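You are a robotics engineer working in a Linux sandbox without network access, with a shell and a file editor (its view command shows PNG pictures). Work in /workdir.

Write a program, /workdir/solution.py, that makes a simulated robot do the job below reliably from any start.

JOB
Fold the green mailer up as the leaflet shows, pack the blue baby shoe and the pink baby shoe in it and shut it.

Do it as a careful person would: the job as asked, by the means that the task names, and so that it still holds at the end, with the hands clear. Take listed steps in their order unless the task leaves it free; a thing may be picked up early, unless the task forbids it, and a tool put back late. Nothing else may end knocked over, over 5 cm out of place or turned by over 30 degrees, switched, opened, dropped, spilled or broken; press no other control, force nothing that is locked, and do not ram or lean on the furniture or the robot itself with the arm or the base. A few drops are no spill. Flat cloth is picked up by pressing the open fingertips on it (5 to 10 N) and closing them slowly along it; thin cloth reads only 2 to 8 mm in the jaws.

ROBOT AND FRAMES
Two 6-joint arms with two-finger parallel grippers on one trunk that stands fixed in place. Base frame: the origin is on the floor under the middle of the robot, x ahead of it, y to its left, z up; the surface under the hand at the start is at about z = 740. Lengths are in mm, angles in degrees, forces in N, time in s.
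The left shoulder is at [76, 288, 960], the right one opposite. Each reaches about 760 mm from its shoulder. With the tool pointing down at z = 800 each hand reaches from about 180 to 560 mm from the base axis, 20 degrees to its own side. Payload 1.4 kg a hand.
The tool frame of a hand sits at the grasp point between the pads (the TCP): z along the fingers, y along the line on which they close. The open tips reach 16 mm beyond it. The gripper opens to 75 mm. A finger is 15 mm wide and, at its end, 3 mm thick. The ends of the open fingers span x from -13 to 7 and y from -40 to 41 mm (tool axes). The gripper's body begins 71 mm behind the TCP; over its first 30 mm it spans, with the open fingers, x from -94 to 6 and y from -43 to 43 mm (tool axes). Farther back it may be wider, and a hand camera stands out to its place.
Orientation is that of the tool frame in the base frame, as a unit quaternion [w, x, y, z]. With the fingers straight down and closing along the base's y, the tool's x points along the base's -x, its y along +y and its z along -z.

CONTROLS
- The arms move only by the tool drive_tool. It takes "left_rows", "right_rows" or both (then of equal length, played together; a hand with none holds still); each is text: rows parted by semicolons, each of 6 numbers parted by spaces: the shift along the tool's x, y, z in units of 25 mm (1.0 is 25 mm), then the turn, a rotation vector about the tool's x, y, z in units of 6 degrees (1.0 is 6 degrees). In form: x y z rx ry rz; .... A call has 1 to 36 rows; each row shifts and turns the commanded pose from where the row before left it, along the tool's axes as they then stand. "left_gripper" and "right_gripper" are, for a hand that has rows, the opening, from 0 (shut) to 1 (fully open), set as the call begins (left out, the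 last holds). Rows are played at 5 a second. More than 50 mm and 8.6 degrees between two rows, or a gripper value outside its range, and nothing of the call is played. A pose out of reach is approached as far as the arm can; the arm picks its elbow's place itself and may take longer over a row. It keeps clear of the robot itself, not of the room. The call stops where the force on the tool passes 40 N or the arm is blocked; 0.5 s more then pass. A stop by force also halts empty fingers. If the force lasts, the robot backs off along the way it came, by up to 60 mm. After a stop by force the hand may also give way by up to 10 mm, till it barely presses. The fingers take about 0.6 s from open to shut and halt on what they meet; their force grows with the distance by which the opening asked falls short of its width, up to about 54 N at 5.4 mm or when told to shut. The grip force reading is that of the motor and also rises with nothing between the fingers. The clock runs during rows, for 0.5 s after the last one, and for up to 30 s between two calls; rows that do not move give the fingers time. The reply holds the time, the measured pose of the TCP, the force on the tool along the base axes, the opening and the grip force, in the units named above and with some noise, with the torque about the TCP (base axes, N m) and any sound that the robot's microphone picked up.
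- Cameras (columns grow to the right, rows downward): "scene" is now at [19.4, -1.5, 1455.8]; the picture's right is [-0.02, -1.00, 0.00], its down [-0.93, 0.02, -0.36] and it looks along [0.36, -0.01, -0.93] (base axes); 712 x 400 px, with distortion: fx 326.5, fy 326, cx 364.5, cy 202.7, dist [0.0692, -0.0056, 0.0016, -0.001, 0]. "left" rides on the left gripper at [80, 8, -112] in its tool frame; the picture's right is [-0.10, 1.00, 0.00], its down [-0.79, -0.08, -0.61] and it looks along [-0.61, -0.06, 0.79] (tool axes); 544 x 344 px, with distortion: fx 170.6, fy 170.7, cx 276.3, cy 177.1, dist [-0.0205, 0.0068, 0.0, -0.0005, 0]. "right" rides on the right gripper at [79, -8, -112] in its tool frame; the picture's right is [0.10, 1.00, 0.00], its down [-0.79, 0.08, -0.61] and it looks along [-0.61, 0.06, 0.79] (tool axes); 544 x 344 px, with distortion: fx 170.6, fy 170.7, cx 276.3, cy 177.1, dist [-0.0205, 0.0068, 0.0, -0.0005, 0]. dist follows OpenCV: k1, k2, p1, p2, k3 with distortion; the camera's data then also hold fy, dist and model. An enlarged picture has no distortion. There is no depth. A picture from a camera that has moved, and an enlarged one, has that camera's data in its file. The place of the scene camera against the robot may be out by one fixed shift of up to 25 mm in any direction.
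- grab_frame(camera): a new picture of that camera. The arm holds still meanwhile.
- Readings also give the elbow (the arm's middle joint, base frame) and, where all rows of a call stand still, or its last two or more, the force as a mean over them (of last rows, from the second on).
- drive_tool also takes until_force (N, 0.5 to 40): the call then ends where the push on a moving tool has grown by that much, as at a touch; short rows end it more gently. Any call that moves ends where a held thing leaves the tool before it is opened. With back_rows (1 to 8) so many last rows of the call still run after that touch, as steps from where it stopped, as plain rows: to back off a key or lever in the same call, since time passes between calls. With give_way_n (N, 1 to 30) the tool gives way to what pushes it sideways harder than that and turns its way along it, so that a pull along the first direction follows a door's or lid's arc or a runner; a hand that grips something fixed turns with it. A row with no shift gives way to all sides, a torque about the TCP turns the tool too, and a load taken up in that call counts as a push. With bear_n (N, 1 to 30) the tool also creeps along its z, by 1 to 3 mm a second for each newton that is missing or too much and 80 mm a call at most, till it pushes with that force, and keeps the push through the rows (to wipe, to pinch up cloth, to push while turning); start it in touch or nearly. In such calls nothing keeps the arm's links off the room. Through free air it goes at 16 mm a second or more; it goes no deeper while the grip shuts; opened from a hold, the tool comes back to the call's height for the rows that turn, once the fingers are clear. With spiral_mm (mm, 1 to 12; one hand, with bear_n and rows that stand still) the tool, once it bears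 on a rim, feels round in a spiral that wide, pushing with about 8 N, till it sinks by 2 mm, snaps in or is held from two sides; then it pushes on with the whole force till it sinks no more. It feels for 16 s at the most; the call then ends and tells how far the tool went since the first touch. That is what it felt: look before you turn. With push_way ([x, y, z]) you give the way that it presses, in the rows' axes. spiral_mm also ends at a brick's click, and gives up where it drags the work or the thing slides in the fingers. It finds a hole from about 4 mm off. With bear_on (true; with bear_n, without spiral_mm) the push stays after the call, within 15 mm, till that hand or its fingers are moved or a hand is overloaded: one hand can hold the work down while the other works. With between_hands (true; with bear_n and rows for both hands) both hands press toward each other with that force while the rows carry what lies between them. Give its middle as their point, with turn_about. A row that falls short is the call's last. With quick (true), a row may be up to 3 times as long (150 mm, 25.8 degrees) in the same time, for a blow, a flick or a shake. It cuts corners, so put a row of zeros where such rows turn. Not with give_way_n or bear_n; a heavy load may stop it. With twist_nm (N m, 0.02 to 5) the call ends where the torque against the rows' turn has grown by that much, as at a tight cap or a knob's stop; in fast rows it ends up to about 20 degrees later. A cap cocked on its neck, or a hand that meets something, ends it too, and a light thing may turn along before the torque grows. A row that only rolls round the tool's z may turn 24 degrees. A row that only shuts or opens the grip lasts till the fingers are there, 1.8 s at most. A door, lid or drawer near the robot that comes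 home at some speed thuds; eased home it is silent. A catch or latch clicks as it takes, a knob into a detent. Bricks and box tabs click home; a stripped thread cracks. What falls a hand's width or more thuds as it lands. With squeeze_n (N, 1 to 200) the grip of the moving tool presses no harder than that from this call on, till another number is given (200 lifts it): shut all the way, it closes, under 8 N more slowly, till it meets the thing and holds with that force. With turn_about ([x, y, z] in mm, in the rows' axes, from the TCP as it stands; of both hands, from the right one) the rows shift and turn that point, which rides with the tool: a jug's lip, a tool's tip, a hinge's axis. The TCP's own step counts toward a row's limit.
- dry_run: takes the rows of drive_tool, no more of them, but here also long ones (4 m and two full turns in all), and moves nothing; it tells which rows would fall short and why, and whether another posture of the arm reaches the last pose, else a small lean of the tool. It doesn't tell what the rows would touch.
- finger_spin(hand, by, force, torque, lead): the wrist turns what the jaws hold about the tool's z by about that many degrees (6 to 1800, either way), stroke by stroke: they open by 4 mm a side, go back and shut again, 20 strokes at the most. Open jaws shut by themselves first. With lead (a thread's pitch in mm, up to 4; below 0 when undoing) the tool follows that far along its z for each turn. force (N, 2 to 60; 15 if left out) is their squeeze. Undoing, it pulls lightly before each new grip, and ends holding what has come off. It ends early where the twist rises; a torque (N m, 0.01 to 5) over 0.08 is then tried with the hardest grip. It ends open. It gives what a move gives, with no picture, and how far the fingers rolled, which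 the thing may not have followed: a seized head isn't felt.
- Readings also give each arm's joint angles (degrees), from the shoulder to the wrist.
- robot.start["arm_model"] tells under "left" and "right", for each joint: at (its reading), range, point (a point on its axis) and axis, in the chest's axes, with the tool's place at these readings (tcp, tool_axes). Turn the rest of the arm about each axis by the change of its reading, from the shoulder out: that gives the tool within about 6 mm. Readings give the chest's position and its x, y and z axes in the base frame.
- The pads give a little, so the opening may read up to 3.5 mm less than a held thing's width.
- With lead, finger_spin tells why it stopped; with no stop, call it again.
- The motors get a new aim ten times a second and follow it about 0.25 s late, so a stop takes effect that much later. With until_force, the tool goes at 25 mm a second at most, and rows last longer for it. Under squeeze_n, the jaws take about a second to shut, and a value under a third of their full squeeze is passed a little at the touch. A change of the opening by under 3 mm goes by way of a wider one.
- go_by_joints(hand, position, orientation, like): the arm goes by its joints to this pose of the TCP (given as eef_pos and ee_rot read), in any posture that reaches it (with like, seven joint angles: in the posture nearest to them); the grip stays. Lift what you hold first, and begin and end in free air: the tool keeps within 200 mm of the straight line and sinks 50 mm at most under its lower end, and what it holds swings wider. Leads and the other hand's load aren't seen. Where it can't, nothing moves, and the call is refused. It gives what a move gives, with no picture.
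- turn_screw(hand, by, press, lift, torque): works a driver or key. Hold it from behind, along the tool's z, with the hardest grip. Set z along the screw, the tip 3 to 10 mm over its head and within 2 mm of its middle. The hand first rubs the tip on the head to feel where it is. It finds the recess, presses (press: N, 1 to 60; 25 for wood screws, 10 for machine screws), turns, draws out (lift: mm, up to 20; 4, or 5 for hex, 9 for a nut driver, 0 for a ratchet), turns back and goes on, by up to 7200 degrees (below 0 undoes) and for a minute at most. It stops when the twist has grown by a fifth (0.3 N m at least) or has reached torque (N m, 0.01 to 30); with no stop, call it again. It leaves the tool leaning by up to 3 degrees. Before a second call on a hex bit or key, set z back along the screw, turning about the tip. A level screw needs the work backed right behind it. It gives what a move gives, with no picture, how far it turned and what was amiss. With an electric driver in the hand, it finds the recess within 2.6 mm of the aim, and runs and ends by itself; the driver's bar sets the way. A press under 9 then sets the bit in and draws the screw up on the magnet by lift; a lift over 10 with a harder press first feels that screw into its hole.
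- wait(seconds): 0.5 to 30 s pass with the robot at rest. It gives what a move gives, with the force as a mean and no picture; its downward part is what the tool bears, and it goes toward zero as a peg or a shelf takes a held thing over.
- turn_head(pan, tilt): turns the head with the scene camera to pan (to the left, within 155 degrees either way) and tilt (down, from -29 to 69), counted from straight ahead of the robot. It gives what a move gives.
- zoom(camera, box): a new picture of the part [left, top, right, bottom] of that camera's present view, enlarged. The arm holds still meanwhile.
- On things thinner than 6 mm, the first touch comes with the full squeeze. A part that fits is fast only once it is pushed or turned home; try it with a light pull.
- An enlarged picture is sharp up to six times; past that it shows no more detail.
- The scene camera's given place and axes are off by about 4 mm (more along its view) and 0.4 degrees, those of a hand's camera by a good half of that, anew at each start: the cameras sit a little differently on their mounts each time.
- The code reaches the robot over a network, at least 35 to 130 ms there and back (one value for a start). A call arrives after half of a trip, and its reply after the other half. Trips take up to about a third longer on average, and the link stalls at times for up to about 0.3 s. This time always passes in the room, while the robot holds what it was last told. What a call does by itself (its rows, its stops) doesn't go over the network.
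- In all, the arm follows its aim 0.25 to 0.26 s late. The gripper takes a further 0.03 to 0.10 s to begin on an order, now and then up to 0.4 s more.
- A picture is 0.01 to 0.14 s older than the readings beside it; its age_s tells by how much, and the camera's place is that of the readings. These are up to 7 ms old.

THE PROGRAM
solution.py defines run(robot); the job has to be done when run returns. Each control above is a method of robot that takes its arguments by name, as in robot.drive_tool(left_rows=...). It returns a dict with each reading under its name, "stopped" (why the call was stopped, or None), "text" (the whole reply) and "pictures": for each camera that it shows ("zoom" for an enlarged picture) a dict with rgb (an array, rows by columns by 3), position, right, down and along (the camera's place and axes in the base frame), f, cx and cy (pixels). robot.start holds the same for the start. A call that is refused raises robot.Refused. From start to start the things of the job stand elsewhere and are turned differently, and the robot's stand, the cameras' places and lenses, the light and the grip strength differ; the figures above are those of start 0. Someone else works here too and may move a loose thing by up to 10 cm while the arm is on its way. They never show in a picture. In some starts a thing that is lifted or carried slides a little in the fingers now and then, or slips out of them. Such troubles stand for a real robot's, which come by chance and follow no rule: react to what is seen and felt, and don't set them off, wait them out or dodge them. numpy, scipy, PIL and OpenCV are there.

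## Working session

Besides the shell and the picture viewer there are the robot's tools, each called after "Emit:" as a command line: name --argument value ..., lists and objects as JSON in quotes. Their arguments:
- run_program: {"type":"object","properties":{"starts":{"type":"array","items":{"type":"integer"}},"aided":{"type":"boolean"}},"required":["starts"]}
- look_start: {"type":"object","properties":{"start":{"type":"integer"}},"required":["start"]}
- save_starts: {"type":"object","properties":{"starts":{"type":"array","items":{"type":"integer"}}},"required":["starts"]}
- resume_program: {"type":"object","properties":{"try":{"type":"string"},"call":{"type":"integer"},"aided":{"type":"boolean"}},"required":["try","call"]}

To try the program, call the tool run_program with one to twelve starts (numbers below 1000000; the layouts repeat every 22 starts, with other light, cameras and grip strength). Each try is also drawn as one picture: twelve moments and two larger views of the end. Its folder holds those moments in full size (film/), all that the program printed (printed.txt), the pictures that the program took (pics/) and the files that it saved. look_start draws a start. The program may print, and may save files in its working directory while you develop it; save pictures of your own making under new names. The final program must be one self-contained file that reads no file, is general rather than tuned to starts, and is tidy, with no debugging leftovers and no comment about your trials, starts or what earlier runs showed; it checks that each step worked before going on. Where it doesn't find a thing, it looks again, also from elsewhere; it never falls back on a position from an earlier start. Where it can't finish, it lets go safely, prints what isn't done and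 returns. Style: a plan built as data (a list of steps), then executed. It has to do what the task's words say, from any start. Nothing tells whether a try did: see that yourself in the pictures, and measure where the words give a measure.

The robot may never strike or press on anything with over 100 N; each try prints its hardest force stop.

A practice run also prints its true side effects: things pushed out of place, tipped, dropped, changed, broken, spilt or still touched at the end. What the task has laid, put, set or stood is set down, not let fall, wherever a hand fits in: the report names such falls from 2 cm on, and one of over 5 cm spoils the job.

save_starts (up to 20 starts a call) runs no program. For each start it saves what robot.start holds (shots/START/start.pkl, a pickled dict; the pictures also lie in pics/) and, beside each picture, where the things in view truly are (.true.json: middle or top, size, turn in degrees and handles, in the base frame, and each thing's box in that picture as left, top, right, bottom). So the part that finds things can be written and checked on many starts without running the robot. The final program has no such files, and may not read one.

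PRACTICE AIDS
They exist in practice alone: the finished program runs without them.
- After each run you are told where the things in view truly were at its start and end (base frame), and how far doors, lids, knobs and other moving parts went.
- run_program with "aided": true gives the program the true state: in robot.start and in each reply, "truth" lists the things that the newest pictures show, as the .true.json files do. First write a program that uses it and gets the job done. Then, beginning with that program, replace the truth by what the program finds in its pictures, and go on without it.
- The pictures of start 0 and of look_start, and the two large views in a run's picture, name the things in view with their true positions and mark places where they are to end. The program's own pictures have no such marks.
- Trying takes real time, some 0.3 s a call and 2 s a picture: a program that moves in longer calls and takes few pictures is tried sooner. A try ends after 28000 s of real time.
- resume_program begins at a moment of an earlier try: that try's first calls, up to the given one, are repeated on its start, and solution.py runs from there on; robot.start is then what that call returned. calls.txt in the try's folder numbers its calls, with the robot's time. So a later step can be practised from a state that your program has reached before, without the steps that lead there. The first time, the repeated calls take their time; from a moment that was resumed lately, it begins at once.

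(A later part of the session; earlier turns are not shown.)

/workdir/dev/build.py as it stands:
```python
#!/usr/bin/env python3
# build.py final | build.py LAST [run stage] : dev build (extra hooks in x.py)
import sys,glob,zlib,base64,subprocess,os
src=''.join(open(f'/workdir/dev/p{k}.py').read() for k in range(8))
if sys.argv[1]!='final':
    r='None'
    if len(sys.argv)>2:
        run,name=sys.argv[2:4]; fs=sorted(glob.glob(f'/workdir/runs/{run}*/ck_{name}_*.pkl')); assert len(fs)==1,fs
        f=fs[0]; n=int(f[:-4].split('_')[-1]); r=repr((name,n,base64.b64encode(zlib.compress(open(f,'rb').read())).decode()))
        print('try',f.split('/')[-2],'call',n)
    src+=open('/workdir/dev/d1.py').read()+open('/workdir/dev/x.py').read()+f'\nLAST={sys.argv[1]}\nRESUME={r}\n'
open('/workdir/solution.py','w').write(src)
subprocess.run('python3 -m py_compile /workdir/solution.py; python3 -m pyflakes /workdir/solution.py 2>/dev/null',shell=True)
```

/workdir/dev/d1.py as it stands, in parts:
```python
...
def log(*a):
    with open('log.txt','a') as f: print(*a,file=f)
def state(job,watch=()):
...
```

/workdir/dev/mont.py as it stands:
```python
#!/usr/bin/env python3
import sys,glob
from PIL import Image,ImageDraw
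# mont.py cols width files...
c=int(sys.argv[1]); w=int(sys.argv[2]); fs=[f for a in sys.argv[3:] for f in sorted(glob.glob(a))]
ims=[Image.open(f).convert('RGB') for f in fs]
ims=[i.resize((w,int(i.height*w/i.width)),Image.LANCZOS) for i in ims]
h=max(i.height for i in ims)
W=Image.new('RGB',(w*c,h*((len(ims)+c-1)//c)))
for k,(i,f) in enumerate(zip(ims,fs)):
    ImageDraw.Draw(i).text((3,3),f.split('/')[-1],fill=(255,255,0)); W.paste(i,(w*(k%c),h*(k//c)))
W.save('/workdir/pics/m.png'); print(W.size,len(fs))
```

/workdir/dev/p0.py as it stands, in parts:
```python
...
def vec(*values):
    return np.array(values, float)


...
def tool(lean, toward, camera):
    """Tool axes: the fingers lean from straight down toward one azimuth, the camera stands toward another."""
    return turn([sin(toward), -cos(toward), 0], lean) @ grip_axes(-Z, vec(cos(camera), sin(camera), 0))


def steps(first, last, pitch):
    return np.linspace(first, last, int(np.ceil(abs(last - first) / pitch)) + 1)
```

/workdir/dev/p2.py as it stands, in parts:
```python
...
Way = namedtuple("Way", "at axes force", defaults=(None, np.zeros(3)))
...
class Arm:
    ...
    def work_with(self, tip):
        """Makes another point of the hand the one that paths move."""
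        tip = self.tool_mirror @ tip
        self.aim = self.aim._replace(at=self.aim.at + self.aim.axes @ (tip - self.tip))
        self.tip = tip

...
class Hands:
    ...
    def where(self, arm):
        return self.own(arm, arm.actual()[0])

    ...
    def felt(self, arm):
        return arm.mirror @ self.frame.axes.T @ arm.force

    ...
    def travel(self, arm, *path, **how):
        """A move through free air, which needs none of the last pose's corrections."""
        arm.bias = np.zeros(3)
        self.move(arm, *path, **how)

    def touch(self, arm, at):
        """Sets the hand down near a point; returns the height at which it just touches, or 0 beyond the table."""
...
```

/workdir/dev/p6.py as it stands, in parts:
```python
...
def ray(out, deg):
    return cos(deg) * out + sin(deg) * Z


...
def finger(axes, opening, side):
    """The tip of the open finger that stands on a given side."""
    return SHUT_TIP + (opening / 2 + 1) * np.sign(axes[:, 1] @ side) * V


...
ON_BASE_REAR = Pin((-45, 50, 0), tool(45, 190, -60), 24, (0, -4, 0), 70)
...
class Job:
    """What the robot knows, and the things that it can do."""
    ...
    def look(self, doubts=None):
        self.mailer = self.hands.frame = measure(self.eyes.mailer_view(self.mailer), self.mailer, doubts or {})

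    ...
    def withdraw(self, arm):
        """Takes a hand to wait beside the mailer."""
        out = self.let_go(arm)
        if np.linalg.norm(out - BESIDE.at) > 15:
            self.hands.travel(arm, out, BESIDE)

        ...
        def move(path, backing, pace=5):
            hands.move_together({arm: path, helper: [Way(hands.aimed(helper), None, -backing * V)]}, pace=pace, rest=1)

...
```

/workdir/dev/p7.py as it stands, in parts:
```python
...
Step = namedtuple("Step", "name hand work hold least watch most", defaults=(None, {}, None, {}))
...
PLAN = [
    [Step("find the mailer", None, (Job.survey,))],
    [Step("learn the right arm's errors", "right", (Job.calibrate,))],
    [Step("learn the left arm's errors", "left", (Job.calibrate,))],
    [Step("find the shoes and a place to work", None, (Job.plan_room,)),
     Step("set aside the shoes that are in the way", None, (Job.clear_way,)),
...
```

```bash
cd /workdir/dev; cat p3.py; sed -n 1,200p p5.py
```

```text
# ---------------------------------------------------------------- pictures

CARD_TINT = vec(0.63, -0.06)  # log(green / red) and log(green / blue) of the card, less those of the table
Edges = namedtuple("Edges", "panel at pixels normals")


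class Picture:
    """A picture with its camera's place (base frame)."""

    def __init__(self, shot, wood=None):
        self.rgb = shot["rgb"].astype(np.float32)
        self.eye = vec(*shot["position"])
        self.axes = Rotation.from_matrix(np.array([shot["right"], shot["down"], shot["along"]], float).T).as_matrix()
        self.focal = vec(shot["f"], shot.get("fy") or shot["f"])
        self.centre = vec(shot["cx"], shot["cy"])
        self.dist = np.zeros(5) if shot.get("dist") is None else vec(*shot["dist"])
        self.size = vec(*self.rgb.shape[1::-1])
        self.logs = np.log(cv2.GaussianBlur(self.rgb, (0, 0), 0.8) + 4)
        tint = self.logs[..., [1]] - self.logs[..., [0, 2]]
        woody = (tint[..., 0] < -0.08) & (tint[..., 1] > 0.15) & (tint[..., 1] < 0.6)
        self.wood = np.median(tint[woody], 0) if woody.mean() > 0.05 else vec(-0.2, 0.32) if wood is None else wood
        self.tint = (tint - self.wood).astype(np.float32)
        self.green = cv2.GaussianBlur(self.rgb[..., 1] - float(np.exp(self.wood[0])) * self.rgb[..., 0], (0, 0), 0.6)

    def project(self, points):
        local = (points - self.eye) @ self.axes
        depth = np.maximum(local[..., 2], 1e-3)
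        x, y = np.clip(local[..., 0] / depth, -2.5, 2.5), np.clip(local[..., 1] / depth, -2.5, 2.5)
        k1, k2, p1, p2, k3 = self.dist
        r2 = x * x + y * y
        k = 1 + r2 * (k1 + r2 * (k2 + r2 * k3))
        bent = [x * k + 2 * p1 * x * y + p2 * (r2 + 2 * x * x), y * k + p1 * (r2 + 2 * y * y) + 2 * p2 * x * y]
        return self.centre + self.focal * np.stack(bent, -1)

    def shows(self, pixels, margin=2):
        return ((pixels > margin) & (pixels < self.size - 1 - margin)).all(-1)

    def sample(self, image, pixels):
        flat = pixels.reshape(-1, 2)
        padded = np.pad(flat, ((0, -len(flat) % 1024), (0, 0))).reshape(-1, 1024, 2).astype(np.float32)
        values = cv2.remap(image, padded, None, cv2.INTER_LINEAR, borderMode=cv2.BORDER_REPLICATE)
        return values.reshape(-1, *image.shape[2:])[:len(flat)].reshape(*pixels.shape[:-1], *image.shape[2:])

    def seen_from(self, eye, axes):
        moved = copy(self)
        moved.eye, moved.axes = eye, axes
        return moved

    def across(self, mailer, rim):
        """Where rim points show, the direction across the rim in the picture, and the pixels that a mm makes there."""
        at, ahead, beyond = (mailer.place(rim.panel, rim.at + step) for step in (0, rim.along, rim.out))
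        pixels = self.project(at)
        normal = (self.project(ahead) - pixels)[:, ::-1] * [1, -1]
        normal /= np.linalg.norm(normal, axis=1)[:, None] + 1e-9
        normal *= np.where(((self.project(beyond) - pixels) * normal).sum(1) < 0, -1, 1)[:, None]
        return pixels, normal, self.focal[0] / np.maximum((at - self.eye) @ self.axes[:, 2], 100)

    def find_edges(self, mailer, rim, reach):
        """Seeks, across each rim point and up to `reach` mm off, where card ends and table begins."""
        pixels, normal, scale = self.across(mailer, rim)
        span = int(reach * scale.max(initial=0)) + 4
        offsets = np.arange(-span, span + 0.1, 0.5)
        probes = pixels[:, None] + normal[:, None] * offsets[:, None]
        green, tint = self.sample(self.green, probes), self.sample(self.tint, probes)
        edge = is_card(tint[:, :-12]) & is_table(tint[:, 12:]) & self.shows(probes[:, :-12]) & self.shows(probes[:, 12:])
        edge &= np.abs(offsets[6:-6]) < reach * scale[:, None] + 1
        first = ((green[:, 4:-8] - green[:, 8:-4] + 1) * edge).argmax(1)
        rows = np.arange(len(pixels))
        slope = green[rows[:, None], first[:, None] + np.arange(13)]
        level = (slope[:, 0] + slope[:, -1]) / 2
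        last = np.clip((slope < level[:, None]).argmax(1), 1, 12)
        high, low = slope[rows, last - 1], slope[rows, last]
        offset = offsets[first] + 0.5 * (last - 1 + np.clip((high - level) / np.maximum(high - low, 1e-6), 0, 1))
        found = Edges(rim.panel, rim.at, pixels + normal * offset[:, None], normal / scale[:, None])
        return select(found, edge[rows, first])

    def misses(self, mailer, edges):
        """How many mm the mailer's rims lie off the edges that were found for them."""
        return ((self.project(mailer.place(edges.panel, edges.at)) - edges.pixels) * edges.normals).sum(1)

    def agreement(self, mailer):
        """The length of edge that the mailer explains in the picture, less that which it wrongly expects."""
        pixels, normal, scale = self.across(mailer, mailer.edges(self.eye))
        probes = pixels[:, None] + normal[:, None] * vec(-2.2, -1.2, 0, 1.2, 2.2)[:, None]
        tint, light = self.sample(self.tint, probes), self.sample(self.logs, probes)[..., 1]
        change = np.hypot(1.5 * (tint[:, :3, 0] - tint[:, 2:, 0]), light[:, :3] - light[:, 2:]) * [0.8, 1, 0.9]
        gain = np.tanh(change.max(1) / 0.3) * is_card(tint).any(1) - 0.35 * (is_card(tint) | is_table(tint)).all(1)
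        crowd = np.maximum(1 - cdist(pixels, pixels) / (5 * np.median(scale)), 0).sum(1)
        within = self.project(mailer.place(RIMS.panel, RIMS.at - 6 * RIMS.out))
        return (gain * self.shows(pixels) / crowd).sum() - 0.7 * is_table(self.sample(self.tint, within)).sum()


def is_card(tint):
    return (np.abs(tint[..., 0] - CARD_TINT[0]) < 0.24) & (np.abs(tint[..., 1] - CARD_TINT[1]) < 0.2)


def is_table(tint):
    return (np.abs(tint[..., 0]) < 0.11) & (np.abs(tint[..., 1]) < 0.14)


def fit(scenes, spreads, reaches, names=PANELS, start=0):
    """The values, each within about its spread, for which the mailers lie best on the edges in their pictures.

    scenes(values) gives pairs of a picture and a mailer.
    """
    def misses(scaled):
        found = np.concatenate([picture.misses(mailer, seen)
                                for (picture, mailer), seen in zip(scenes(scaled * spreads), edges)]) / tolerance
        return np.r_[0.6 * np.sign(found) * np.sqrt(np.log1p(found ** 2)), scaled]

    scaled = start / spreads
    for reach in reaches:
        tolerance = max(reach / 4, 1.5)
        edges = [picture.find_edges(mailer, mailer.outline(picture.eye, names), reach)
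                 for picture, mailer in scenes(scaled * spreads)]
        scaled = least_squares(misses, scaled, method="lm", ftol=2e-3, max_nfev=8 * len(scaled) + 8).x
    return scaled * spreads


class TopView:
    """The table as a picture shows it, laid out on a grid of the base frame."""
    CELL = 4.0
    XS, YS = np.arange(40, 1000, CELL), np.arange(-800, 800, CELL)
    POINTS = np.stack(np.meshgrid(XS, YS, [TABLE_Z], indexing="ij"), -1)[:, :, 0]

    def __init__(self, picture):
        pixels = picture.project(self.POINTS)
        self.eye = picture.eye
        self.seen = picture.shows(pixels)
        self.tint = picture.sample(picture.tint, pixels)
        self.card, self.table = is_card(self.tint) & self.seen, is_table(self.tint) & self.seen

    @classmethod
    def stamp(cls, mailer, eye=vec(0, 0, 1e6), half=125):
        """What the mailer hides of the table from an eye, as a mask around the cell of its origin."""
        mask = np.zeros((2 * half + 1,) * 2, np.uint8)
        for name, (rot, shift) in mailer.placements.items():
            rays = PANELS[name].outline @ rot.T + shift - eye
            corners = (eye + rays * (TABLE_Z - eye[2]) / rays[:, 2:] - mailer.origin)[:, 1::-1] / cls.CELL + half
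            cv2.fillPoly(mask, [np.round(corners * 16).astype(np.int32)], 1, shift=4)
        return mask

    @staticmethod
    def overlap(field, stamp):
        return cv2.filter2D(field.astype(np.float32), -1, stamp.astype(np.float32), borderType=cv2.BORDER_CONSTANT)

    def find(self, mailer, turns, within):
        """The mailer, shifted and turned so that it covers most card and least table."""
        field, best = self.card * 1.0 - self.table, (-np.inf,)
        far = np.linalg.norm(self.POINTS - mailer.origin, axis=-1) > within
        for swing in turns:
            scores = self.overlap(field, self.stamp(mailer.changed((0, 0, swing)), self.eye))
            scores[far] = -np.inf
            i, j = np.unravel_index(scores.argmax(), scores.shape)
            best = max(best, (scores[i, j], self.XS[i] - mailer.x, self.YS[j] - mailer.y, swing))
        return mailer.changed(best[1:])


def measure(picture, mailer, doubts):
    """The mailer as the picture shows it. doubts gives the least and the greatest angle of creases that may have moved."""
    def scan(mailer, name):
        length = np.ptp(np.vstack([PANELS[part].outline for part in carried_by(name)]) @ PANELS[name].out)
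        options = [mailer.changed(folds={name: angle}) for angle in steps(*doubts[name], 190 / length)]
        if name == "lid" and "back" in doubts:
            options += [option.changed(folds={"back": mailer.folds["back"] - 0.72 * (option.folds[name] - mailer.folds[name])})
                        for option in options]
        if name.endswith("outer"):
            sprung = {name.replace("outer", "top"): 43, name.replace("outer", "inner"): 65}
            options += [option.changed(folds=sprung) for option in options if 40 < option.folds[name] < 62]
        return max([mailer] + options, key=lambda option: picture.agreement(option) + (option is mailer))

    def settle(mailer, reaches, names):
        def moved(values):
            return mailer.changed(values[:3], {name: mailer.folds[name] + more for name, more in zip(loose, values[3:])})
        loose = [name for name in names if name in doubts or name == "back"]
        return moved(fit(lambda values: [(picture, moved(values))], vec(20, 20, 6, *[1.5] * len(loose)), reaches, names))

    sure = set(PANELS) - {part for name in doubts for part in carried_by(name)}
    starts = mailer, TopView(picture).find(mailer, range(-12, 13, 4), 120)
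    mailer = max([settle(start, (20, 10, 5), sure) for start in starts], key=picture.agreement)
    for _ in range(2):
        for name in doubts:
            mailer = scan(mailer, name)
        mailer = settle(mailer, (5, 3), PANELS)
    return mailer


# ---------------------------------------------------------------- looking

ARM_DOUBTS = vec(1.5, 1.5, 1.5, 3, 3, 3, 20, 20, 5, 1, 1, 4, 4, 3, 3, 3, 0.3, 0.3, 0.3)
Sighting = namedtuple("Sighting", "picture angles edges")


def from_hand(arm, picture, angles, errors):
    """A hand camera's picture, with the camera where it truly stood if the arm has these errors."""
    read_at, read_axes = arm.chain.forward(angles)[:2]
    at, axes = arm.chain.amended(errors).forward(angles)[:2]
    return picture.seen_from(at + axes @ (read_axes.T @ (picture.eye - read_at) + errors[13:16]),
                             axes @ rotmat(np.radians(errors[16:])) @ read_axes.T @ picture.axes)


def blank_edges(picture, blank):
    """The edges of the flat blank in a picture whose camera's place is only roughly known."""
    def scenes(values):
        tilt = rotmat(np.radians(values[3:]))
        return [(picture.seen_from(rough.origin + tilt @ (picture.eye - rough.origin) + values[:3], tilt @ picture.axes), rough)]

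    rough = TopView(picture).find(blank, range(-10, 11, 2), 90)
    [(placed, _)] = scenes(fit(scenes, vec(30, 30, 30, 6, 6, 6), (25, 12, 6, 4)))
    edges = placed.find_edges(rough, rough.outline(placed.eye), 4)
    return select(edges, np.abs(placed.misses(rough, edges)) < 2.5)


def arm_errors(arm, sightings, blank):
    """The errors of an arm that best explain how its camera saw the blank, and each sighting's misfit in mm."""
    def misses(scaled):
        return [from_hand(arm, picture, angles, scaled * ARM_DOUBTS).misses(blank, edges)
                for picture, angles, edges in sightings]

    scaled = least_squares(lambda scaled: np.r_[np.concatenate(misses(scaled)) / 4, scaled], 0 * ARM_DOUBTS, ftol=1e-3).x
    return scaled * ARM_DOUBTS, [np.sqrt(np.mean(found ** 2)) for found in misses(scaled)]


class Eyes:
    """Takes the pictures. Places count as the scene camera sees them, once its height is set right."""

    def __init__(self, robot):
        self.robot = robot
        self.lift = 0.0
        self.wide = self.wood = None

    def from_head(self, shot):
        picture = Picture(shot, self.wood)
        return picture.seen_from(picture.eye + self.lift * Z, picture.axes)

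    def overview(self):
        self.wide = self.from_head(self.robot.grab_frame(camera="scene")["pictures"]["scene"])
        self.wood = self.wide.wood
        return self.wide

    def close_up(self, points, margin):
        pixels = self.wide.project(np.vstack([points + margin * vec(x, y, 0) for x in (-1, 1) for y in (-1, 1)]))
        box = np.clip([pixels.min(0), pixels.max(0)], 0, self.wide.size).astype(int).ravel().tolist()
        return self.from_head(self.robot.zoom(camera="scene", box=box)["pictures"]["zoom"])

    def hand_shot(self, arm):
        return Picture(self.robot.zoom(camera=arm.name, box=[40, 0, 504, 293])["pictures"]["zoom"])

    def hand_view(self, arm):
        return from_hand(arm, self.hand_shot(arm), arm.angles, arm.errors)

    def mailer_view(self, mailer):
        return self.close_up(mailer.place(RIMS.panel, RIMS.at), 70)

    def find_blank(self):
        """Finds the flat blank anywhere on the table, and sets the camera's height by the blank's size."""
        def scenes(values):
            return [(picture.seen_from(picture.eye + values[3] * Z, picture.axes), rough.changed(values[:3]))]

        rough = TopView(self.overview()).find(Mailer(450, 0, 0), range(-180, 180, 6), 400)
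        picture = self.mailer_view(rough)
        values = fit(scenes, vec(20, 20, 6, 20), (25, 12, 6, 3))
        [(placed, blank)] = scenes(values)
        outline = blank.outline(placed.eye)
        if len(placed.find_edges(blank, outline, 3).at) < 0.45 * len(outline.at):
            raise Failed("the flat mailer is not in view")
        self.lift += values[3]
        return blank

    def find_shoes(self, picture):
        """The shoes on the table by colour: sought in a wide picture, then each looked at closely."""
        found = {}
        for spot in shoe_spots(picture):
            shoe = len(found) < 2 and fit_shoe(self.close_up(spot[None], 120), spot)
            if shoe:
                found.setdefault(shoe.colour, shoe)
        return found


# ---------------------------------------------------------------- room on the table

MIDDLE = 65 * V  # the point of the blank that it takes least room to turn about
HOME = vec(398, 10)  # where both arms reach the mailer best
# Outlines in the mailer frame: where the hands come down to a shoe's height, and where they go at all.
LOW_ZONE = vec((235, -205), (305, -150), (335, -45), (305, 40), (285, 150), (90, 335), (-90, 335), (-280, 285),
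               (-280, 100), (-335, -45), (-305, -150), (-235, -205))
HIGH_ZONE = vec((400, -100), (380, 100), (260, 135), (140, 230), (72, 320))


def along_outline(corners, pitch=12):
    return np.vstack([np.linspace(a, b, int(np.linalg.norm(b - a) / pitch) + 2) for a, b in zip(corners, corners[1:])])


def pose_of(mailer):
    return vec(*(mailer.origin + mailer.axes @ MIDDLE)[:2], mailer.yaw)


def blank_at(pose):
    return Mailer(*(pose[:2] - (turn(Z, pose[2]) @ MIDDLE)[:2]), pose[2])


def shoe_axis(shoe):
    return shoe.at + np.outer([-33, 0, 33], turn(Z, shoe.heading) @ U)


class Room:
    """The table's edges and the things on it that have to stay where they are."""

    def __init__(self, picture, blank, shoes):
        top = TopView(picture)
        own = np.zeros(picture.rgb.shape[:2], np.float32)
        for shoe in shoes:
            pixels, out = shoe_outline(picture, *shoe.at[:2], shoe.heading)
            cv2.fillPoly(own, [(pixels + 16 * out).astype(np.int32)], 1)
        on_blank = ndimage.binary_dilation(panel_at((top.POINTS - blank.origin) @ blank.axes) >= 0, iterations=4)
        self.front = top.XS[(top.table[:, np.abs(top.YS + 50) < 380].mean(1) > 0.2).argmax()] - top.CELL / 2
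        self.left = top.YS[top.table[(top.XS > self.front) & (top.XS < 650)].mean(0) > 0.3].max()
        taken = ~top.table & ~on_blank & (picture.sample(own, picture.project(top.POINTS)) == 0)
        taken &= (top.XS[:, None] > self.front + 16) & (top.YS < self.left - 16)
        self.gaps = self.gaps_to(ndimage.binary_opening(taken, iterations=2))

    @staticmethod
    def gaps_to(taken):
        return (ndimage.distance_transform_edt(~taken) - ndimage.distance_transform_edt(taken)) * TopView.CELL

    @staticmethod
    def cells(points):
        cells = np.round((points[..., :2] - TopView.POINTS[0, 0, :2]) / TopView.CELL).astype(int)
        return tuple(np.moveaxis(np.clip(cells, 0, np.subtract(TopView.POINTS.shape[:2], 1)), -1, 0))

    def gap(self, points):
        return self.gaps[self.cells(points)].min()

    def work_place(self, home):
        """The place nearest to home that has room for the hands."""
        def cost(place):
            gap = self.gap(place.origin[:2] + along_outline(HIGH_ZONE) @ place.axes[:2, :2].T)
            return np.hypot(place.x - home[0], (place.y - home[1]) / 2) + 4 * max(0, 20 - gap)

        places = [Mailer(home[0] + dx, home[1] + dy, -90) for dx in range(-25, 1, 5) for dy in range(0, 71, 10)]
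        return min(places, key=cost)

    @staticmethod
    def swept(route):
        """The points of the blank's rim, pose by pose along a route."""
        rim = RIMS.at[RIMS.crease < 0][::3] - MIDDLE
        poses = np.vstack([np.linspace(a, b, int(np.abs((b - a) / (20, 20, 5)).max()) + 2) for a, b in zip(route, route[1:])])
        return np.array([rim[:, :2] @ turn(Z, pose[2])[:2, :2].T + pose[:2] for pose in poses])

    def route(self, blank, goal, shoes):
        """Poses that take the blank to a spot, turn it there and take it on to its goal, touching nothing."""
        def cost(route):
            points = self.swept(route)
            crossed = sum(cdist(points.reshape(-1, 2), shoe_axis(shoe)[:, :2]).min() < 40 for shoe in shoes)
            tight = (np.maximum(45 - self.gaps[self.cells(points)].min(1), 0) ** 2).sum()
            length = np.linalg.norm(np.diff(route, axis=0)[:, :2], axis=1).sum()
            return length + 120 * crossed + tight / 5 + 3 * max(0, self.front + 110 - route[1, 0])

        first, last = pose_of(blank), pose_of(goal)
        first[2] = last[2] - wrap(last[2] - first[2])
        spots = [first[:2], last[:2]] + [(x, y) for x in range(360, 500, 20) for y in range(-80, 160, 20)]
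        return min((np.array([first, (*spot, first[2]), (*spot, last[2]), last]) for spot in spots), key=cost)

    def needed(self, route):
        """For each cell, how far it is from the room that the blank's route and the folding hands need."""
        goal, taken = blank_at(route[-1]), np.zeros(self.gaps.shape, np.uint8)
        cv2.fillPoly(taken, [np.column_stack(self.cells(goal.origin[:2] + LOW_ZONE @ goal.axes[:2, :2].T)[::-1])], 1)
        taken[self.cells(self.swept(route))] = 1
        return self.gaps_to(ndimage.binary_fill_holes(ndimage.binary_closing(taken, iterations=4)))

    def free_spot(self, needed, shoe, others, foot):
        """The nearest spot where a shoe, pointing ahead or back, is out of the way and in easy reach of an arm's foot."""
        spots = TopView.POINTS[::2, ::2].reshape(-1, 3)
        ends = spots[:, None] + np.outer([-33, 0, 33], U)
        room = np.min([needed[self.cells(ends)].min(1) - 30, self.gaps[self.cells(ends)].min(1) - 65,
                       spots[:, 0] - self.front - 65, self.left - spots[:, 1] - 35,
                       120 - np.abs(np.linalg.norm((spots - foot)[:, :2], axis=1) - 300),
                       *(np.linalg.norm(spots - other.at, axis=1) - 130 for other in others)], 0)
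        best = np.argmin(np.linalg.norm(spots - shoe.at, axis=1) + 8 * np.maximum(12 - room, 0))
        if room[best] < -10:
            raise Failed(f"there is no room to put the {shoe.colour} shoe aside")
        return spots[best]
```

```bash
cd /workdir; ls runs | tail -30; nproc; free -g; cat dev/pic.py dev/lg.sh; cat runs/078*/log.txt
```

```text
062_start3
062_start9
063_start3
064_start3
065_start3
066_start14
066_start17
066_start3
066_start9
067_start14
068_start3
069_start3
070_start14
070_start17
070_start3
070_start9
071_start17
072_start14
072_start17
072_start3
072_start9
073_start9
074_start14
075_start14
076_start14
077_start14
077_start17
077_start3
077_start9
078_start9
2
               total        used        free      shared  buff/cache   available
Mem:               3           0           3           0           0           3
Swap:              0           0           0
#!/usr/bin/env python3
# pic.py RUN cols width call... : montage of the pictures taken at those calls
import sys,glob,subprocess
d=glob.glob(f'/workdir/runs/{sys.argv[1]}')[0]
calls=[int(l.split()[0]) for l in open(d+'/calls.txt') if l.split()[-1] in('zoom','grab_frame')]
fs=sorted(glob.glob(d+'/pics/*.png')); fs=[f for f in fs if not f.split('/')[-1].startswith('000')]
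z=[f for f in fs if 'zoom' in f]; zc=[int(l.split()[0]) for l in open(d+'/calls.txt') if l.split()[-1]=='zoom']
M=dict(zip(zc[::-1],z[::-1]))
if __name__=='__main__': subprocess.run(['python3','/workdir/dev/mont.py',*sys.argv[2:4],*[M[min(M,key=lambda k:abs(k-int(c)))] for c in sys.argv[4:]]])
#!/bin/bash
# lg.sh RUN [first step pattern]: compact logs
for d in /workdir/runs/$1_start*; do echo "== ${d##*/}"; grep -v -e errors -e '^find' -e '^learn' -e '  stroke' -e '  picked' -e '  set down' -e '^    \[' -e '^  front' -e 'peek' $d/log.txt | sed -n "/${2:-.}/,\$p" | sed -E 's/lift the edge of the /pry /; s/ the / /g; s/a move was cut short //; s/, approached as far as arm can//' | tr -s ' ' | cut -c1-${3:-200}; done
10 NEW  [-133.4   -1.8][-5.8 16.1] |10 [-131.7   10.2][-6.2 -3.3] |w [-131.7   10.6][-5.4 -3.2] HELD
10 OLD  [-132.9   -2. ][-8.2 20.5] |10 [-130.8   10.5][-7.4 -3.7] |w [-130.7   10.7][-8.4 -3.2] HELD
10 HARD  [-133.1   -1.7][-6.5 14.2] |10 [-128.6   13.1][-4.1 -3.5] |w [-99.8  18.1][-0.2 -1. ] SLIP
14 NEW  [-133.3   -1.5][-5.8 14.3] |10 [-112.4   14.7][-0.3 -1.3] SLIP
[226 365s] 360,77,-90
14 HARD  [-131.8   -1.4][-11.8  15.1] |10 [-130.    10.2][-9.  -2.9] |w [-129.9   10.6][-8.4 -3.8] HELD
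18 HARD  [-131.8   -1.2][-9.3 19. ] |10 [-129.3   11.6][-8.  -3.8] |w [-128.9   12.9][-8.8 -3.2] HELD
7 HARD  [-131.8   -1.9][-10.8  11.9] |10 [-129.8   10. ][-7.6 -3.7] |w [-130.1   10.6][-7.1 -3.8] HELD
14 HARD  [-132.5   -1.7][-6.  16.5] |10 [-102.1   20.8][-0.1 -1.1] SLIP
[295 461s] 361,78,-90
  FAILED exp :: it measures front 1 degrees [] [298 468s] 361,78,-90
    [298]  l aim [230.1 -20.  125. ] err [ 6.2 -0.1 -1.3] F [-1.1 -2.5  0.6] w60
    [298]  r aim [-43.5  49.3   5. ] err [ -0.5 -14.3  -9.4] F [ 2.2  2.3 21.9] w0
    peek  [299 468s] 361,78,-90
```

```bash
cd /workdir; dev/lg.sh 077 'front flap' 170 | head -90; cat runs/073*/log.txt | cut -c1-200
```

```text
== 077_start14
 FAILED pry front flap :: it measures front 2 degrees [] [223 371s] 382,8,-89 d(-5,6,-0)
pry front flap [255 427s] 382,8,-89 d(-5,5,-0) fro=28/28
lift back wall [275 466s] 381,9,-88 d(-5,5,-0) bac=30/30
fold back wall up [290 517s] 380,10,-88 d(-5,5,-0) bac=87/86 RBear=-11/-10 LBear=-12/0 Lwin=20/20
fold front wall up [297 554s] 382,10,-89 d(-5,5,0) fro=87/88 RFear=-9/-12 LFear=-10/-12
turn left front ear inward [302 578s] 382,10,-89 d(-5,5,0) fro=90/88 LFear=59/54
turn left back ear inward [307 601s] 382,10,-89 d(-5,5,0) fro=87/88 bac=82/81 LBear=53/0
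fold left ears in [315 636s] 382,10,-89 d(-5,5,0) fro=82/81 bac=66/65 LFear=72/71 LBear=81/0
stand back wall upright [320 656s] 382,10,-89 d(-5,5,0) bac=87/86
turn right front ear inward [333 688s] 382,10,-89 d(-5,5,0) fro=85/86 RFear=59/54 LBear=81/82
turn right back ear inward [338 711s] 381,9,-89 d(-6,4,0) bac=83/82 RBear=53/-10
fold right ears in [346 746s] 382,9,-89 d(-4,5,0) fro=79/82 bac=71/70 RFear=88/88 RBear=85/-10
stand back wall upright [359 778s] 382,10,-89 d(-4,6,0) bac=87/87 RBear=85/83
stand front wall upright [364 800s] 381,9,-89 d(-5,5,0) fro=87/88
fold right wall over ears [401 870s] 385,18,-89 d(-5,5,0) RBear=90/90 Rout=89/90 Rtop=90/79 Rinn=85/100
 FAILED lay left wing back :: it measures left wing 16 degrees [] [413 902s] 385,19,-88 d(-5,5,-0) fro=90/88 bac=84/84 Lwin=16/14
 FAILED lay left wing back :: it measures left wing 14 degrees [] [436 954s] 386,18,-88 d(-5,5,0)
== 077_start17
pry front flap [231 394s] 405,19,269 d(4,10,-1) fro=30/29
lift back wall [250 432s] 405,19,269 d(3,9,-1) bac=30/30 Lwin=25/16
fold back wall up [265 484s] 405,19,269 d(4,9,-1) bac=85/86 lid=6/-0 RBear=-8/-10 LBear=-11/0 Lwin=24/19
fold front wall up [272 522s] 406,19,269 d(4,9,0) fro=90/88 RFear=-11/-13 LFear=-11/-13 Lwin=20/19
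turn left front ear inward [277 542s] 407,19,269 d(5,9,0) fro=87/85 LFear=53/52
turn left back ear inward [282 565s] 406,20,269 d(4,10,0) bac=81/81 LBear=52/0
fold left ears in [290 599s] 406,20,269 d(4,10,0) fro=82/81 bac=68/68 lid=3/-0 LFear=88/52 LBear=69/0 Lwin=24/19
stand back wall upright [295 619s] 406,20,269 d(4,10,0) bac=86/87
turn right front ear inward [307 651s] 406,20,269 d(4,10,0) fro=90/89 RFear=56/53 LFear=88/87 LBear=69/68 Lwin=20/19
turn right back ear inward [312 675s] 406,19,269 d(4,9,0) bac=83/82 RBear=50/-10
fold right ears in [320 710s] 406,19,269 d(4,9,0) fro=84/81 bac=69/69 RFear=88/53 RBear=69/-10 Lwin=24/19
stand back wall upright [333 742s] 406,19,269 d(4,9,0) fro=79/81 bac=88/87 RFear=88/88 RBear=69/70 Lwin=20/19
stand front wall upright [338 764s] 406,19,269 d(4,9,0) fro=90/89
 FAILED fold right wall over ears until it clicks :: (left hand out of reach: row 8 (row 8: arm would meet other arm; short by 4.0 mm and 0. ['roll_side:1350', 'take_hold
 FAILED stand front wall upright :: (right hand out of reach: row 9 (row 9: arm would meet robot's body; short by 24.0 mm a ['take_hold:1060', 'withdraw:1056', 'travel:46
== 077_start3
 FAILED pry front flap :: it measures front 1 degrees [] [223 376s] 396,12,-90 d(1,2,-1)
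 FAILED pry front flap :: it measures front 1 degrees [] [254 430s] 397,13,-90 d(1,3,-0)
== 077_start9
 FAILED pry front flap :: it measures front 1 degrees [] [183 303s] 362,79,-91 d(-18,-10,0)
 FAILED pry front flap :: it measures front 1 degrees [] [213 355s] 362,80,-91 d(-18,-9,0)
(7, 0, 6, 11) edge z -0.0 down 17 at [-132.6   -1.5] [-9.1  6. ] | up [-130.9   11.4] [-8. -3.] | later [-102.3   14.9] [ 0.3 -1.5] slip
(7, 0, 15, 11) edge z 0.0 down 23 at [-133.1   -2.1] [-6.2 14.8] | up [-130.6   11.7] [-8.2 -2.9] | later [-130.6   12. ] [-7.3 -3.1] HELD
(2, 0, 15, 11) edge z -0.4 down 25 at [-132.9   -1.7] [-9.2 14.2] | up [-130.4   11.3] [-7.9 -2.6] | later [-100.5   13. ] [ 0.8 -1.3] slip
(14, 0, 15, 11) edge z -0.9 down 21 at [-131.6   -1.5] [-9.5 13.9] | up [-129.6   10.6] [-8.2 -2.5] | later [-129.6   11.1] [-6.7 -3.3] HELD
[229 371s] 361,77,-90
(7, 20, 7, 11) edge z 2.4 down 18 at [-99.9   3.3] [ 0.7 -0.2] | up [-89.9  20.8] [-0.4 -0.9] | later [-92.   20.3] [-0.1 -1.9] slip
(7, 20, 15, 11) edge z 3.0 down 20 at [-123.5    2.1] [-4.8 14.2] | up [-90.5  21.3] [-1.5 -1.1] | later [-92.4  21.6] [-1.  -1.7] slip
(14, 20, 15, 11) edge z 2.3 down 25 at [-125.     2.4] [-5.2 16.1] | up [-92.3  25.4] [-0.3 -1.5] | later [-93.4  25.2] [ 1.  -3.1] slip
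(2, 20, 15, 11) edge z 1.1 down 13 at [-128.6    2. ] [-4.8 12. ] | up [-91.9  17.5] [ 0.4 -1.5] | later [-91.9  18. ] [-0.3 -1.2] slip
[299 471s] 360,78,-90
(7, 0, 22, 13) edge z -0.4 down 23 at [-127.1    0.2] [-9.9 22.8] | up [-92.5  16.4] [-0.1 -2. ] | later [-93.2  16.7] [ 0.7 -1. ] slip
(22, 0, 15, 11) edge z 1.7 down 23 at [-125.7    1.1] [-5.9 14.8] | up [-101.8   23.2] [-0.9 -2. ] | later [-102.5   23.3] [-0.4 -1.7] slip
(7, 0, 15, 7) edge z -1.4 down 15 at [-134.1   -2. ] [-5.3 15.9] | up [-132.2    9.6] [-4.7 -3.7] | later [-132.3   10.4] [-3.8 -4.7] HELD
(7, -12, 15, 11) edge z 0.7 down 22 at [-133.    -0.2] [-7.3 14.5] | up [-131.2   11.6] [-8.6 -2.7] | later [-131.    12.3] [-8.1 -3.1] HELD
  FAILED exp :: a move was cut short (left hand out of reach, approached as far as the arm can: row 4 (row 4: the arm would meet the other arm; short by 6.0 mm and 0. ['exp:1750', 'withdraw:1043', 'tr
    [365]  l aim [  40.9 -125.5  106. ] err [0. 0. 0.] F [ 0.7 -0.2 -1.8] w60
    [365]  r aim [-43.4  49.7   5. ] err [ -1.2 -13.   -8.5] F [ 1.5  2.  20.3] w0
    peek  [366 565s] 360,78,-90
```

```bash
cd /workdir; cat dev/geo.py | head -80; grep -n "pry" runs/077_start9/trace.txt | tail -32 | sed -E 's/q\[[^]]*\]//g' | cut -c1-200
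```

```text
from scipy.spatial import ConvexHull
def boxp(x0,x1,y0,y1,z0,z1): return np.array([[x,y,z] for x in (x0,x1) for y in (y0,y1) for z in (z0,z1)],float)
def cyl(c,r,z0,z1,n=10): return np.array([[c[0]+r*np.cos(a),c[1]+r*np.sin(a),z] for a in np.arange(n)*2*np.pi/n for z in (z0,z1)])
def hand_parts(w,h):
    P={}
    for s,n in ((1,'f+'),(-1,'f-')):
        prof=[(16,-7,5,2.5),(-8,-28,6,8),(-56,-70,6,27),(-68,-78,6,27)]
        for k,(a,b) in enumerate(zip(prof,prof[1:])):
            P[n+str(k)]=np.array([[x,s*(w/2+y),z] for z,x0,x1,t in (a,b) for x in (x0,x1) for y in (0,t)],float)
    P['body']=boxp(-94,6,-max(43,w/2+27),max(43,w/2+27),-80,-68)
    P['body2']=boxp(-88,0,-43,43,-101,-80)
    P['motor']=cyl((-44,0),30,-185,-101)
    y=8 if h=='left' else -8
    Rc=rot([0,1,0],-37.7)
    P['cam']=boxp(-14,14,-14,14,-26,2)@Rc.T+A(80,y,-112)
    P['stalk']=np.r_[boxp(-16,-15,-4,4,-137,-127),boxp(80,81,y-4,y+4,-127,-117)]
    return P
def edges(pts):
    H=ConvexHull(pts,qhull_options='QJ'); E=set()
    for i,(s,nb) in enumerate(zip(H.simplices,H.neighbors)):
        for k in range(3):
            if H.equations[i,:3]@H.equations[nb[k],:3]<0.999: E.add(tuple(sorted(np.delete(s,k))))
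    return E
115:152 248.5 pry | l [137.5 203.    0.3] e[-4.  -0.2 -2. ] F[7.4 -4.1 11.7] w60  | r [0.3 184.7   5.7] e[-0.9 -4.4 -6. ] F[4.3 -4.5 16.5] w0   
116:153 249.4 pry | l [137.5 203.    0.3] e[-4.7 -0.3 -2.8] F[8.  -0.8 16.5] w60  | r [0.3 184.7   5.7] e[-0.9 -4.2 -6.1] F[4.3 -4.  18.4] w0   
117:154 250.4 pry | l [137.5 203.    0.3] e[-4.7 -0.1 -2.4] F[8.8 -5.1 12.6] w61  | r [0.3 184.7   5.7] e[-0.9 -4.2 -6.1] F[4.5 -4.9 19.5] w0   
118:155 253.8 pry | l [111.7 203.   49.8] e[7.7   0.8 -11.7] F[8.8 2.6 2.2] w60  | r [0.3 184.7   5.7] e[-0.9 -4.5 -6. ] F[4.8 -4.6 18.7] w0   
119:156 255.4 pry | l [127.2 203.   72. ] e[-2.2  4.2 -4.5] F[-0.1  0.9 -2.2] w60  | r [0.3 184.7   5.7] e[-1.  -4.5 -6. ] F[5.3 -4.7 18.6] w0   
127:166 275.8 pry | l [60. -148.   30.] e[3.5 -4.4  2.6] F[-0.7 -0.1  1.1] w60  | r [-43.8  48.8   5. ] e[-0.8 -11.7  -7.5] F[2.1  1.4 21. ] w0   
128:167 277.1 pry>touch | l [60.  -145.     8.5] e[1.3 -1.2  1.8] F[0.4 0.6 1.3] w60  | r [-43.8  48.8   5. ] e[-0.8 -11.7  -7.5] F[3.3  1.8 20.9] w0   
131:170 280.4 pry>touch | l [60.  -145.     2.5] e[-0.8  1.2  0.3] F[-1.6 -0.2  1.7] w60  | r [-43.8  48.8   5. ] e[-0.8 -11.7  -7.5] F[2.1  1.5 21.3] w0   
132:171 281.8 pry>touch | l [60.  -145.    -1.5] e[-0.4  1.  -0.1] F[-0.1 -0.3  2.1] w60  | r [-43.8  48.8   5. ] e[-0.8 -11.7  -7.5] F[1.7  1.7 21.1] w0   
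133:172 283.1 pry>touch | l [60.  -145.    -5.5] e[0.3 0.6 2.8] F[-2.3 -2.4 23.7] w60  | r [-43.8  48.8   5. ] e[-0.9 -11.6  -7.6] F[1.5  1.2 20.1] w0   
134:173 284.7 pry | l [60.  -142.     1.2] e[-0.8  1.7 -0.9] F[0.8 -1.4 -0.1] w60  | r [-43.8  48.8   5. ] e[-0.8 -12.4  -7.5] F[1.7  3.3 20.1] w0   
135:174 285.9 pry | l [60.  -141.     0.2] e[0.7 -0.  -1.8] F[0.3 -2.   3.4] w60  | r [-43.8  48.8   5. ] e[-0.8 -12.4  -7.5] F[1.4  3.6 20.3] w0   
136:175 287.2 pry | l [60.  -134.     0.2] e[-0.9  0.4 -1.7] F[0.9 -5.4  1.9] w60  | r [-43.8  48.8   5. ] e[-0.9 -12.3  -7.4] F[1.6  2.8 19.3] w0   
137:176 288.2 pry | l [60.  -134.     0.2] e[-0.8  0.6 -1.8] F[-0.7 -4.1  3.1] w60  | r [-43.8  48.8   5. ] e[-0.9 -12.3  -7.3] F[1.4  3.9 20. ] w0   
138:177 289.6 pry | l [60.  -134.     0.2] e[-0.5  0.6 -2.1] F[-1.3 -4.8  9.5] w60  | r [-43.8  48.8   5. ] e[-1.  -12.2  -7.3] F[1.3  3.8 20. ] w0   
139:178 290.8 pry | l [60.  -134.     0.2] e[-0.2  0.7 -1.8] F[0.6 -7.6 10.7] w60  | r [-43.8  48.8   5. ] e[-1.  -12.2  -7.3] F[2.7  2.8 19.4] w0   
140:179 291.9 pry | l [60.  -134.     0.2] e[-0.   0.2 -2.2] F[-3.2 -4.5 20.5] w60  | r [-43.8  48.8   5. ] e[-1.  -12.1  -7.3] F[2.9  3.3 18.9] w0   
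141:180 297.1 pry | l [60.  -87.7  66.3] e[-2.9  8.5 -3.4] F[1.8 -2.4  0.1] w60  | r [-43.8  48.8   5. ] e[-1.  -12.1  -7.2] F[2.   2.5 19.5] w0   
142:181 298.7 pry | l [60.  -97.   91.7] e[-2.5  6.1 -3. ] F[-0.7 -0.5 -2.1] w60  | r [-43.8  48.8   5. ] e[-1.  -12.1  -7.2] F[2.1  4.2 19.6] w0   
155:198 332.2 pry | l [60. -148.   30.] e[1.8 -1.9  2.3] F[0.1 -0.4  1.1] w60  | r [-44.9  50.    5. ] e[0.8 -13.5  -8.7] F[3.6  2.8 22.1] w0   
156:199 333.5 pry>touch | l [60.  -145.     8.5] e[1.6 -2.1  1.9] F[-0.2 -0.5  1.1] w60  | r [-44.9  50.    5. ] e[0.8 -13.5  -8.7] F[2.9  3.4 22.3] w0   
158:201 335.9 pry>touch | l [60.  -145.     2.5] e[-0.1  1.2  0.2] F[0.4 0.5 0.9] w60  | r [-44.9  50.    5. ] e[0.8 -13.5  -8.6] F[2.7  2.1 21.5] w0   
159:202 337.2 pry>touch | l [60.  -145.    -1.5] e[0.6 -0.  -0.3] F[-0.4 -0.8  6.6] w60  | r [-44.9  50.    5. ] e[0.7 -13.5  -8.6] F[2.7  3.5 21.3] w0   
160:203 338.4 pry | l [60.  -142.    -0.2] e[0.3 -0.1 -1.4] F[0.9 -2.1  2.3] w60  | r [-44.9  50.    5. ] e[0.7 -13.5  -8.6] F[2.5  2.3 21.4] w0   
161:204 339.4 pry | l [60.  -141.    -1.2] e[0.3 -1.3 -0.6] F[1.2 -2.   6.5] w60  | r [-44.9  50.    5. ] e[0.7 -13.5  -8.6] F[1.5  2.9 22. ] w0   
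162:205 340.8 pry | l [60.  -134.    -1.2] e[0.2 0.9 0.4] F[-1.1 -5.   0.2] w60  | r [-44.9  50.    5. ] e[0.7 -13.5  -8.6] F[2.3  3.1 22.2] w0   
163:206 341.9 pry | l [60.  -134.    -1.2] e[0.5  0.8 -0.5] F[1.3 -6.6  2.4] w60  | r [-44.9  50.    5. ] e[0.7 -13.4  -8.6] F[2.8  3.4 20.8] w0   
164:207 343.5 pry | l [60.  -134.    -1.2] e[0.8  0.4 -0.8] F[-0.1 -5.7 15.2] w60  | r [-44.9  50.    5. ] e[0.6 -13.4  -8.6] F[2.8  3.  21.5] w0   
165:208 344.4 pry | l [60.  -134.    -1.2] e[0.9  0.9 -0.7] F[0.  -7.6 11.5] w60  | r [-44.9  50.    5. ] e[0.6 -13.3  -8.6] F[2.8  3.2 21.6] w0   
166:209 345.4 pry | l [60.  -134.    -1.2] e[1.2  0.7 -0.9] F[-1.8 -8.  17.8] w60  | r [-44.9  50.    5. ] e[0.6 -13.3  -8.5] F[3.5  2.2 21.7] w0   
167:210 350.0 pry | l [60.  -87.7  64.9] e[-5.3  9.4 -3.9] F[1.1 -2.1 -0.3] w60  | r [-44.9  50.    5. ] e[0.5 -13.4  -8.4] F[3.8  2.7 21.7] w0   
168:211 351.6 pry | l [60.  -97.   90.3] e[-2.6  6.3 -2.5] F[0.4 -0.  -1.2] w60  | r [-44.9  50.    5. ] e[0.5 -13.4  -8.4] F[3.8  2.7 22.2] w0   
```

```bash
cd /workdir/dev; cat > x.py <<'E'
ATTEMPTS=1
def trial(job,arm,lean,push,pace,tops,u=60):
    hands=job.hands; out=-V; length=72.3; edge=vec(u,-136,0); axes=tool(lean,90,0)
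    arm.work_with(finger(axes,60,out))
    hands.travel(arm, Way(edge + 14 * out + 30 * Z, axes), opening=60)
    edge = edge + hands.touch(arm, edge + 9 * out) * Z
    crease = edge - length * out
    hands.move(arm, edge + 9 * out + 2 * Z, edge + 6 * out + Z, pace=3)
    down=0
    for gap,share,want in ((5,0,7),(-2,0.3,9),(-2,0.6,12),(-2,0.9,15),(-2,1,15)):
        down += 0.8 * (want - arm.force[2])
        hands.move(arm, Way(edge +gap* out, None, -share*push * out - down * Z), pace=3, rest=1)
    def s(): return ' %s%s'%(hands.where(arm)[1:],hands.felt(arm)[1:])
    t=s(); a0=0
    for top in tops:
        hands.move(arm,*[Way(crease + (length - 2) * ray(out, a), None, -np.interp(a,(20,45),(push,10))* ray(out, a)) for a in steps(a0,top,5)], pace=pace); a0=top
        t+=' |%d'%top+s()
        if np.linalg.norm(hands.where(arm)-crease)<55: t+=' SLIP'; break
    log(lean,push,t)
    hands.move(arm, vec(u,-150,22+max(0,top-10)*1.3))
def prepare(job):
    def exp(job,arm):
        for k,v in enumerate([(10,16,8,[8,12,16,20,25,30]),(10,20,8,[8,12,16,20,25,30]),(6,16,15,[30])]):
            job.hands.travel(arm,Way(vec(60,-160,90),tool(7,90,0)),opening=60)
            trial(job,arm,*v)
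            job.withdraw(arm); job.look({'front':(0,30)}); log(state(job),job.mailer.folds['front'])
            if job.mailer.folds['front']>5: break
    PLAN[7]=[Step('exp','left',(exp,),(Job.pin,ON_BASE_REAR._replace(newtons=28,brace=(0,-7,0))),{'front':5}, {'front':(0,30)})]
E
./build.py 8 072_start9 7
```

```text
try 072_start9 call 153
```

Emit:
resume_program --try "072_start9" --call 153 --aided true

```text
start 9: the program ran to its end; ended at 369 s after 64 calls; force stops 0; side effects: shoe mailer is still touched; picture: runs/079_start9/film.png
truly, at the start (base frame, mm): green mailer middle [436.0, 136.0, 741.0], turned -122.0 degrees; blue baby shoe middle [297.0, 466.0, 768.0], turned -146.0 degrees; green mailer inside top [440.0, 134.0, 743.0], turned -122.0 degrees; pink baby shoe middle [372.0, -291.0, 768.0], turned 63.0 degrees; yellow duster middle [305.0, -550.0, 757.0]; green mailer front wall middle [351.0, 189.0, 741.0], turned to 0.0 degrees (shut 90.0, open 0.0); green mailer left front ear middle [412.0, 285.0, 741.0], turned to -0.0 degrees (shut 90.0, open 0.0); green mailer right front ear middle [292.0, 91.0, 741.0], turned to -0.0 degrees (shut 90.0, open 0.0); green mailer left outer wall middle [502.0, 243.0, 741.0], turned to 0.0 degrees (shut 90.0, open 0.0); green mailer left wall top middle [523.0, 277.0, 741.0], turned to 0.0 degrees (shut 90.0, open 0.0); green mailer right outer wall middle [371.0, 30.0, 741.0], turned to 0.0 degrees (shut 90.0, open 0.0); green mailer left inner wall middle [543.0, 310.0, 741.0], turned to 0.0 degrees (shut 90.0, open 0.0); green mailer right wall top middle [350.0, -4.0, 741.0], turned to 0.0 degrees (shut 90.0, open 0.0); green mailer back wall middle [522.0, 84.0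, 741.0], turned to -0.0 degrees (shut 90.0, open 0.0); leaflet middle [636.0, -323.0, 873.0], turned -71.0 degrees; green mailer left back ear middle [581.0, 181.0, 741.0], turned to 0.0 degrees (shut 90.0, open 0.0)
truly, at the end (base frame, mm): green mailer middle [384.0, 91.0, 741.0], turned -94.0 degrees; blue baby shoe middle [297.0, 466.0, 768.0], turned -146.0 degrees; green mailer inside top [388.0, 91.0, 743.0], turned -94.0 degrees; pink baby shoe middle [379.0, -308.0, 768.0], turned -1.0 degrees; green mailer back wall middle [485.0, 84.0, 741.0], turned to 0.0 degrees (shut 90.0, open 0.0); green mailer left outer wall middle [393.0, 216.0, 742.0], turned to 0.1 degrees (shut 90.0, open 0.0); green mailer left back ear middle [492.0, 198.0, 742.0], turned to 0.2 degrees (shut 90.0, open 0.0); green mailer left wall top middle [396.0, 256.0, 742.0], turned to -0.1 degrees (shut 90.0, open 0.0); green mailer front wall middle [285.0, 99.0, 748.0], turned to 11.0 degrees (shut 90.0, open 0.0); green mailer left inner wall middle [399.0, 294.0, 751.0], turned to 14.5 degrees (shut 90.0, open 0.0); green mailer left front ear middle [294.0, 212.0, 748.0], turned to 0.1 degrees (shut 90.0, open 0.0); green mailer right back ear middle [475.0, -30.0, 742.0], turned to 0.4 degrees (shut 90.0, open 0.0); green mailer right outer wall middle [375.0, -33.0, 742.0], turned to 0.2 degrees (shut 90.0, open 0.0); green mailer lid middle [583.0, 77.0, 742.0], turned to -0.0 degrees (shut 90.0, open 0.0); green mailer left lid wing middle [591.0, 180.0, 747.0], turned to 12.0 degrees (shut 90.0, open 0.0); green mailer right front ear middle [278.0, -15.0, 748.0], turned to 0.0 degrees (shut 90.0, open 0.0)
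truly, parts that move: green mailer front wall turns from 90 (shut) to 0 (open) degrees: 0 at the start, 0 to 31.1 on the way, 11 at the end; green mailer left front ear turns from 90 (shut) to 0 (open) degrees: -0 at the start, -0 to 0.1 on the way, 0.1 at the end; green mailer right front ear turns from 90 (shut) to 0 (open) degrees: -0 at the start, -0 to -0 on the way, 0 at the end; green mailer left outer wall turns from 90 (shut) to 0 (open) degrees: 0 at the start, 0 to 0.1 on the way, 0.1 at the end; green mailer left wall top turns from 90 (shut) to 0 (open) degrees: 0 at the start, -0.1 to 0 on the way, -0.1 at the end; green mailer right outer wall turns from 90 (shut) to 0 (open) degrees: 0 at the start, 0 to 0.3 on the way, 0.2 at the end; green mailer left inner wall turns from 90 (shut) to 0 (open) degrees: 0 at the start, 0 to 14.6 on the way, 14.5 at the end; green mailer right wall top turns from 90 (shut) to 0 (open) degrees: 0 at the start, -0.1 to 0 on the way, -0.1 at the end
```

```bash
cd /workdir; cat runs/079*/log.txt
```

```text
10 16  [-132.    -1.7][-10.2  19.6] |8 [-126.2   12.2][-9.9 -3.3] |12 [-125.3   16.6][-10.2  -3.2] |16 [-96.1  26.1][ 1.8 -0.7] SLIP
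[179 305s] 361,79,-91 d(-19,-9,-0) 0.8915655511933689
10 20  [-130.5   -1.4][-13.7  15.5] |8 [-121.4   14. ][-12.8  -2.5] |12 [-120.2   18.8][-12.5  -2.8] |16 [-87.2  29. ][ 0.6 -1.5] SLIP
[198 337s] 366,81,-94 d(-18,-10,0) 1.3594857945017251
6 16  [-132.5   -1.8][-11.4  12.8] |30 [-121.8   34.5][-9.  -1.4]
[216 368s] 366,82,-94 d(-18,-9,0) fro=11/11 11.23582796801219
exp [217 368s] 365,82,-94 d(-19,-9,0)
```

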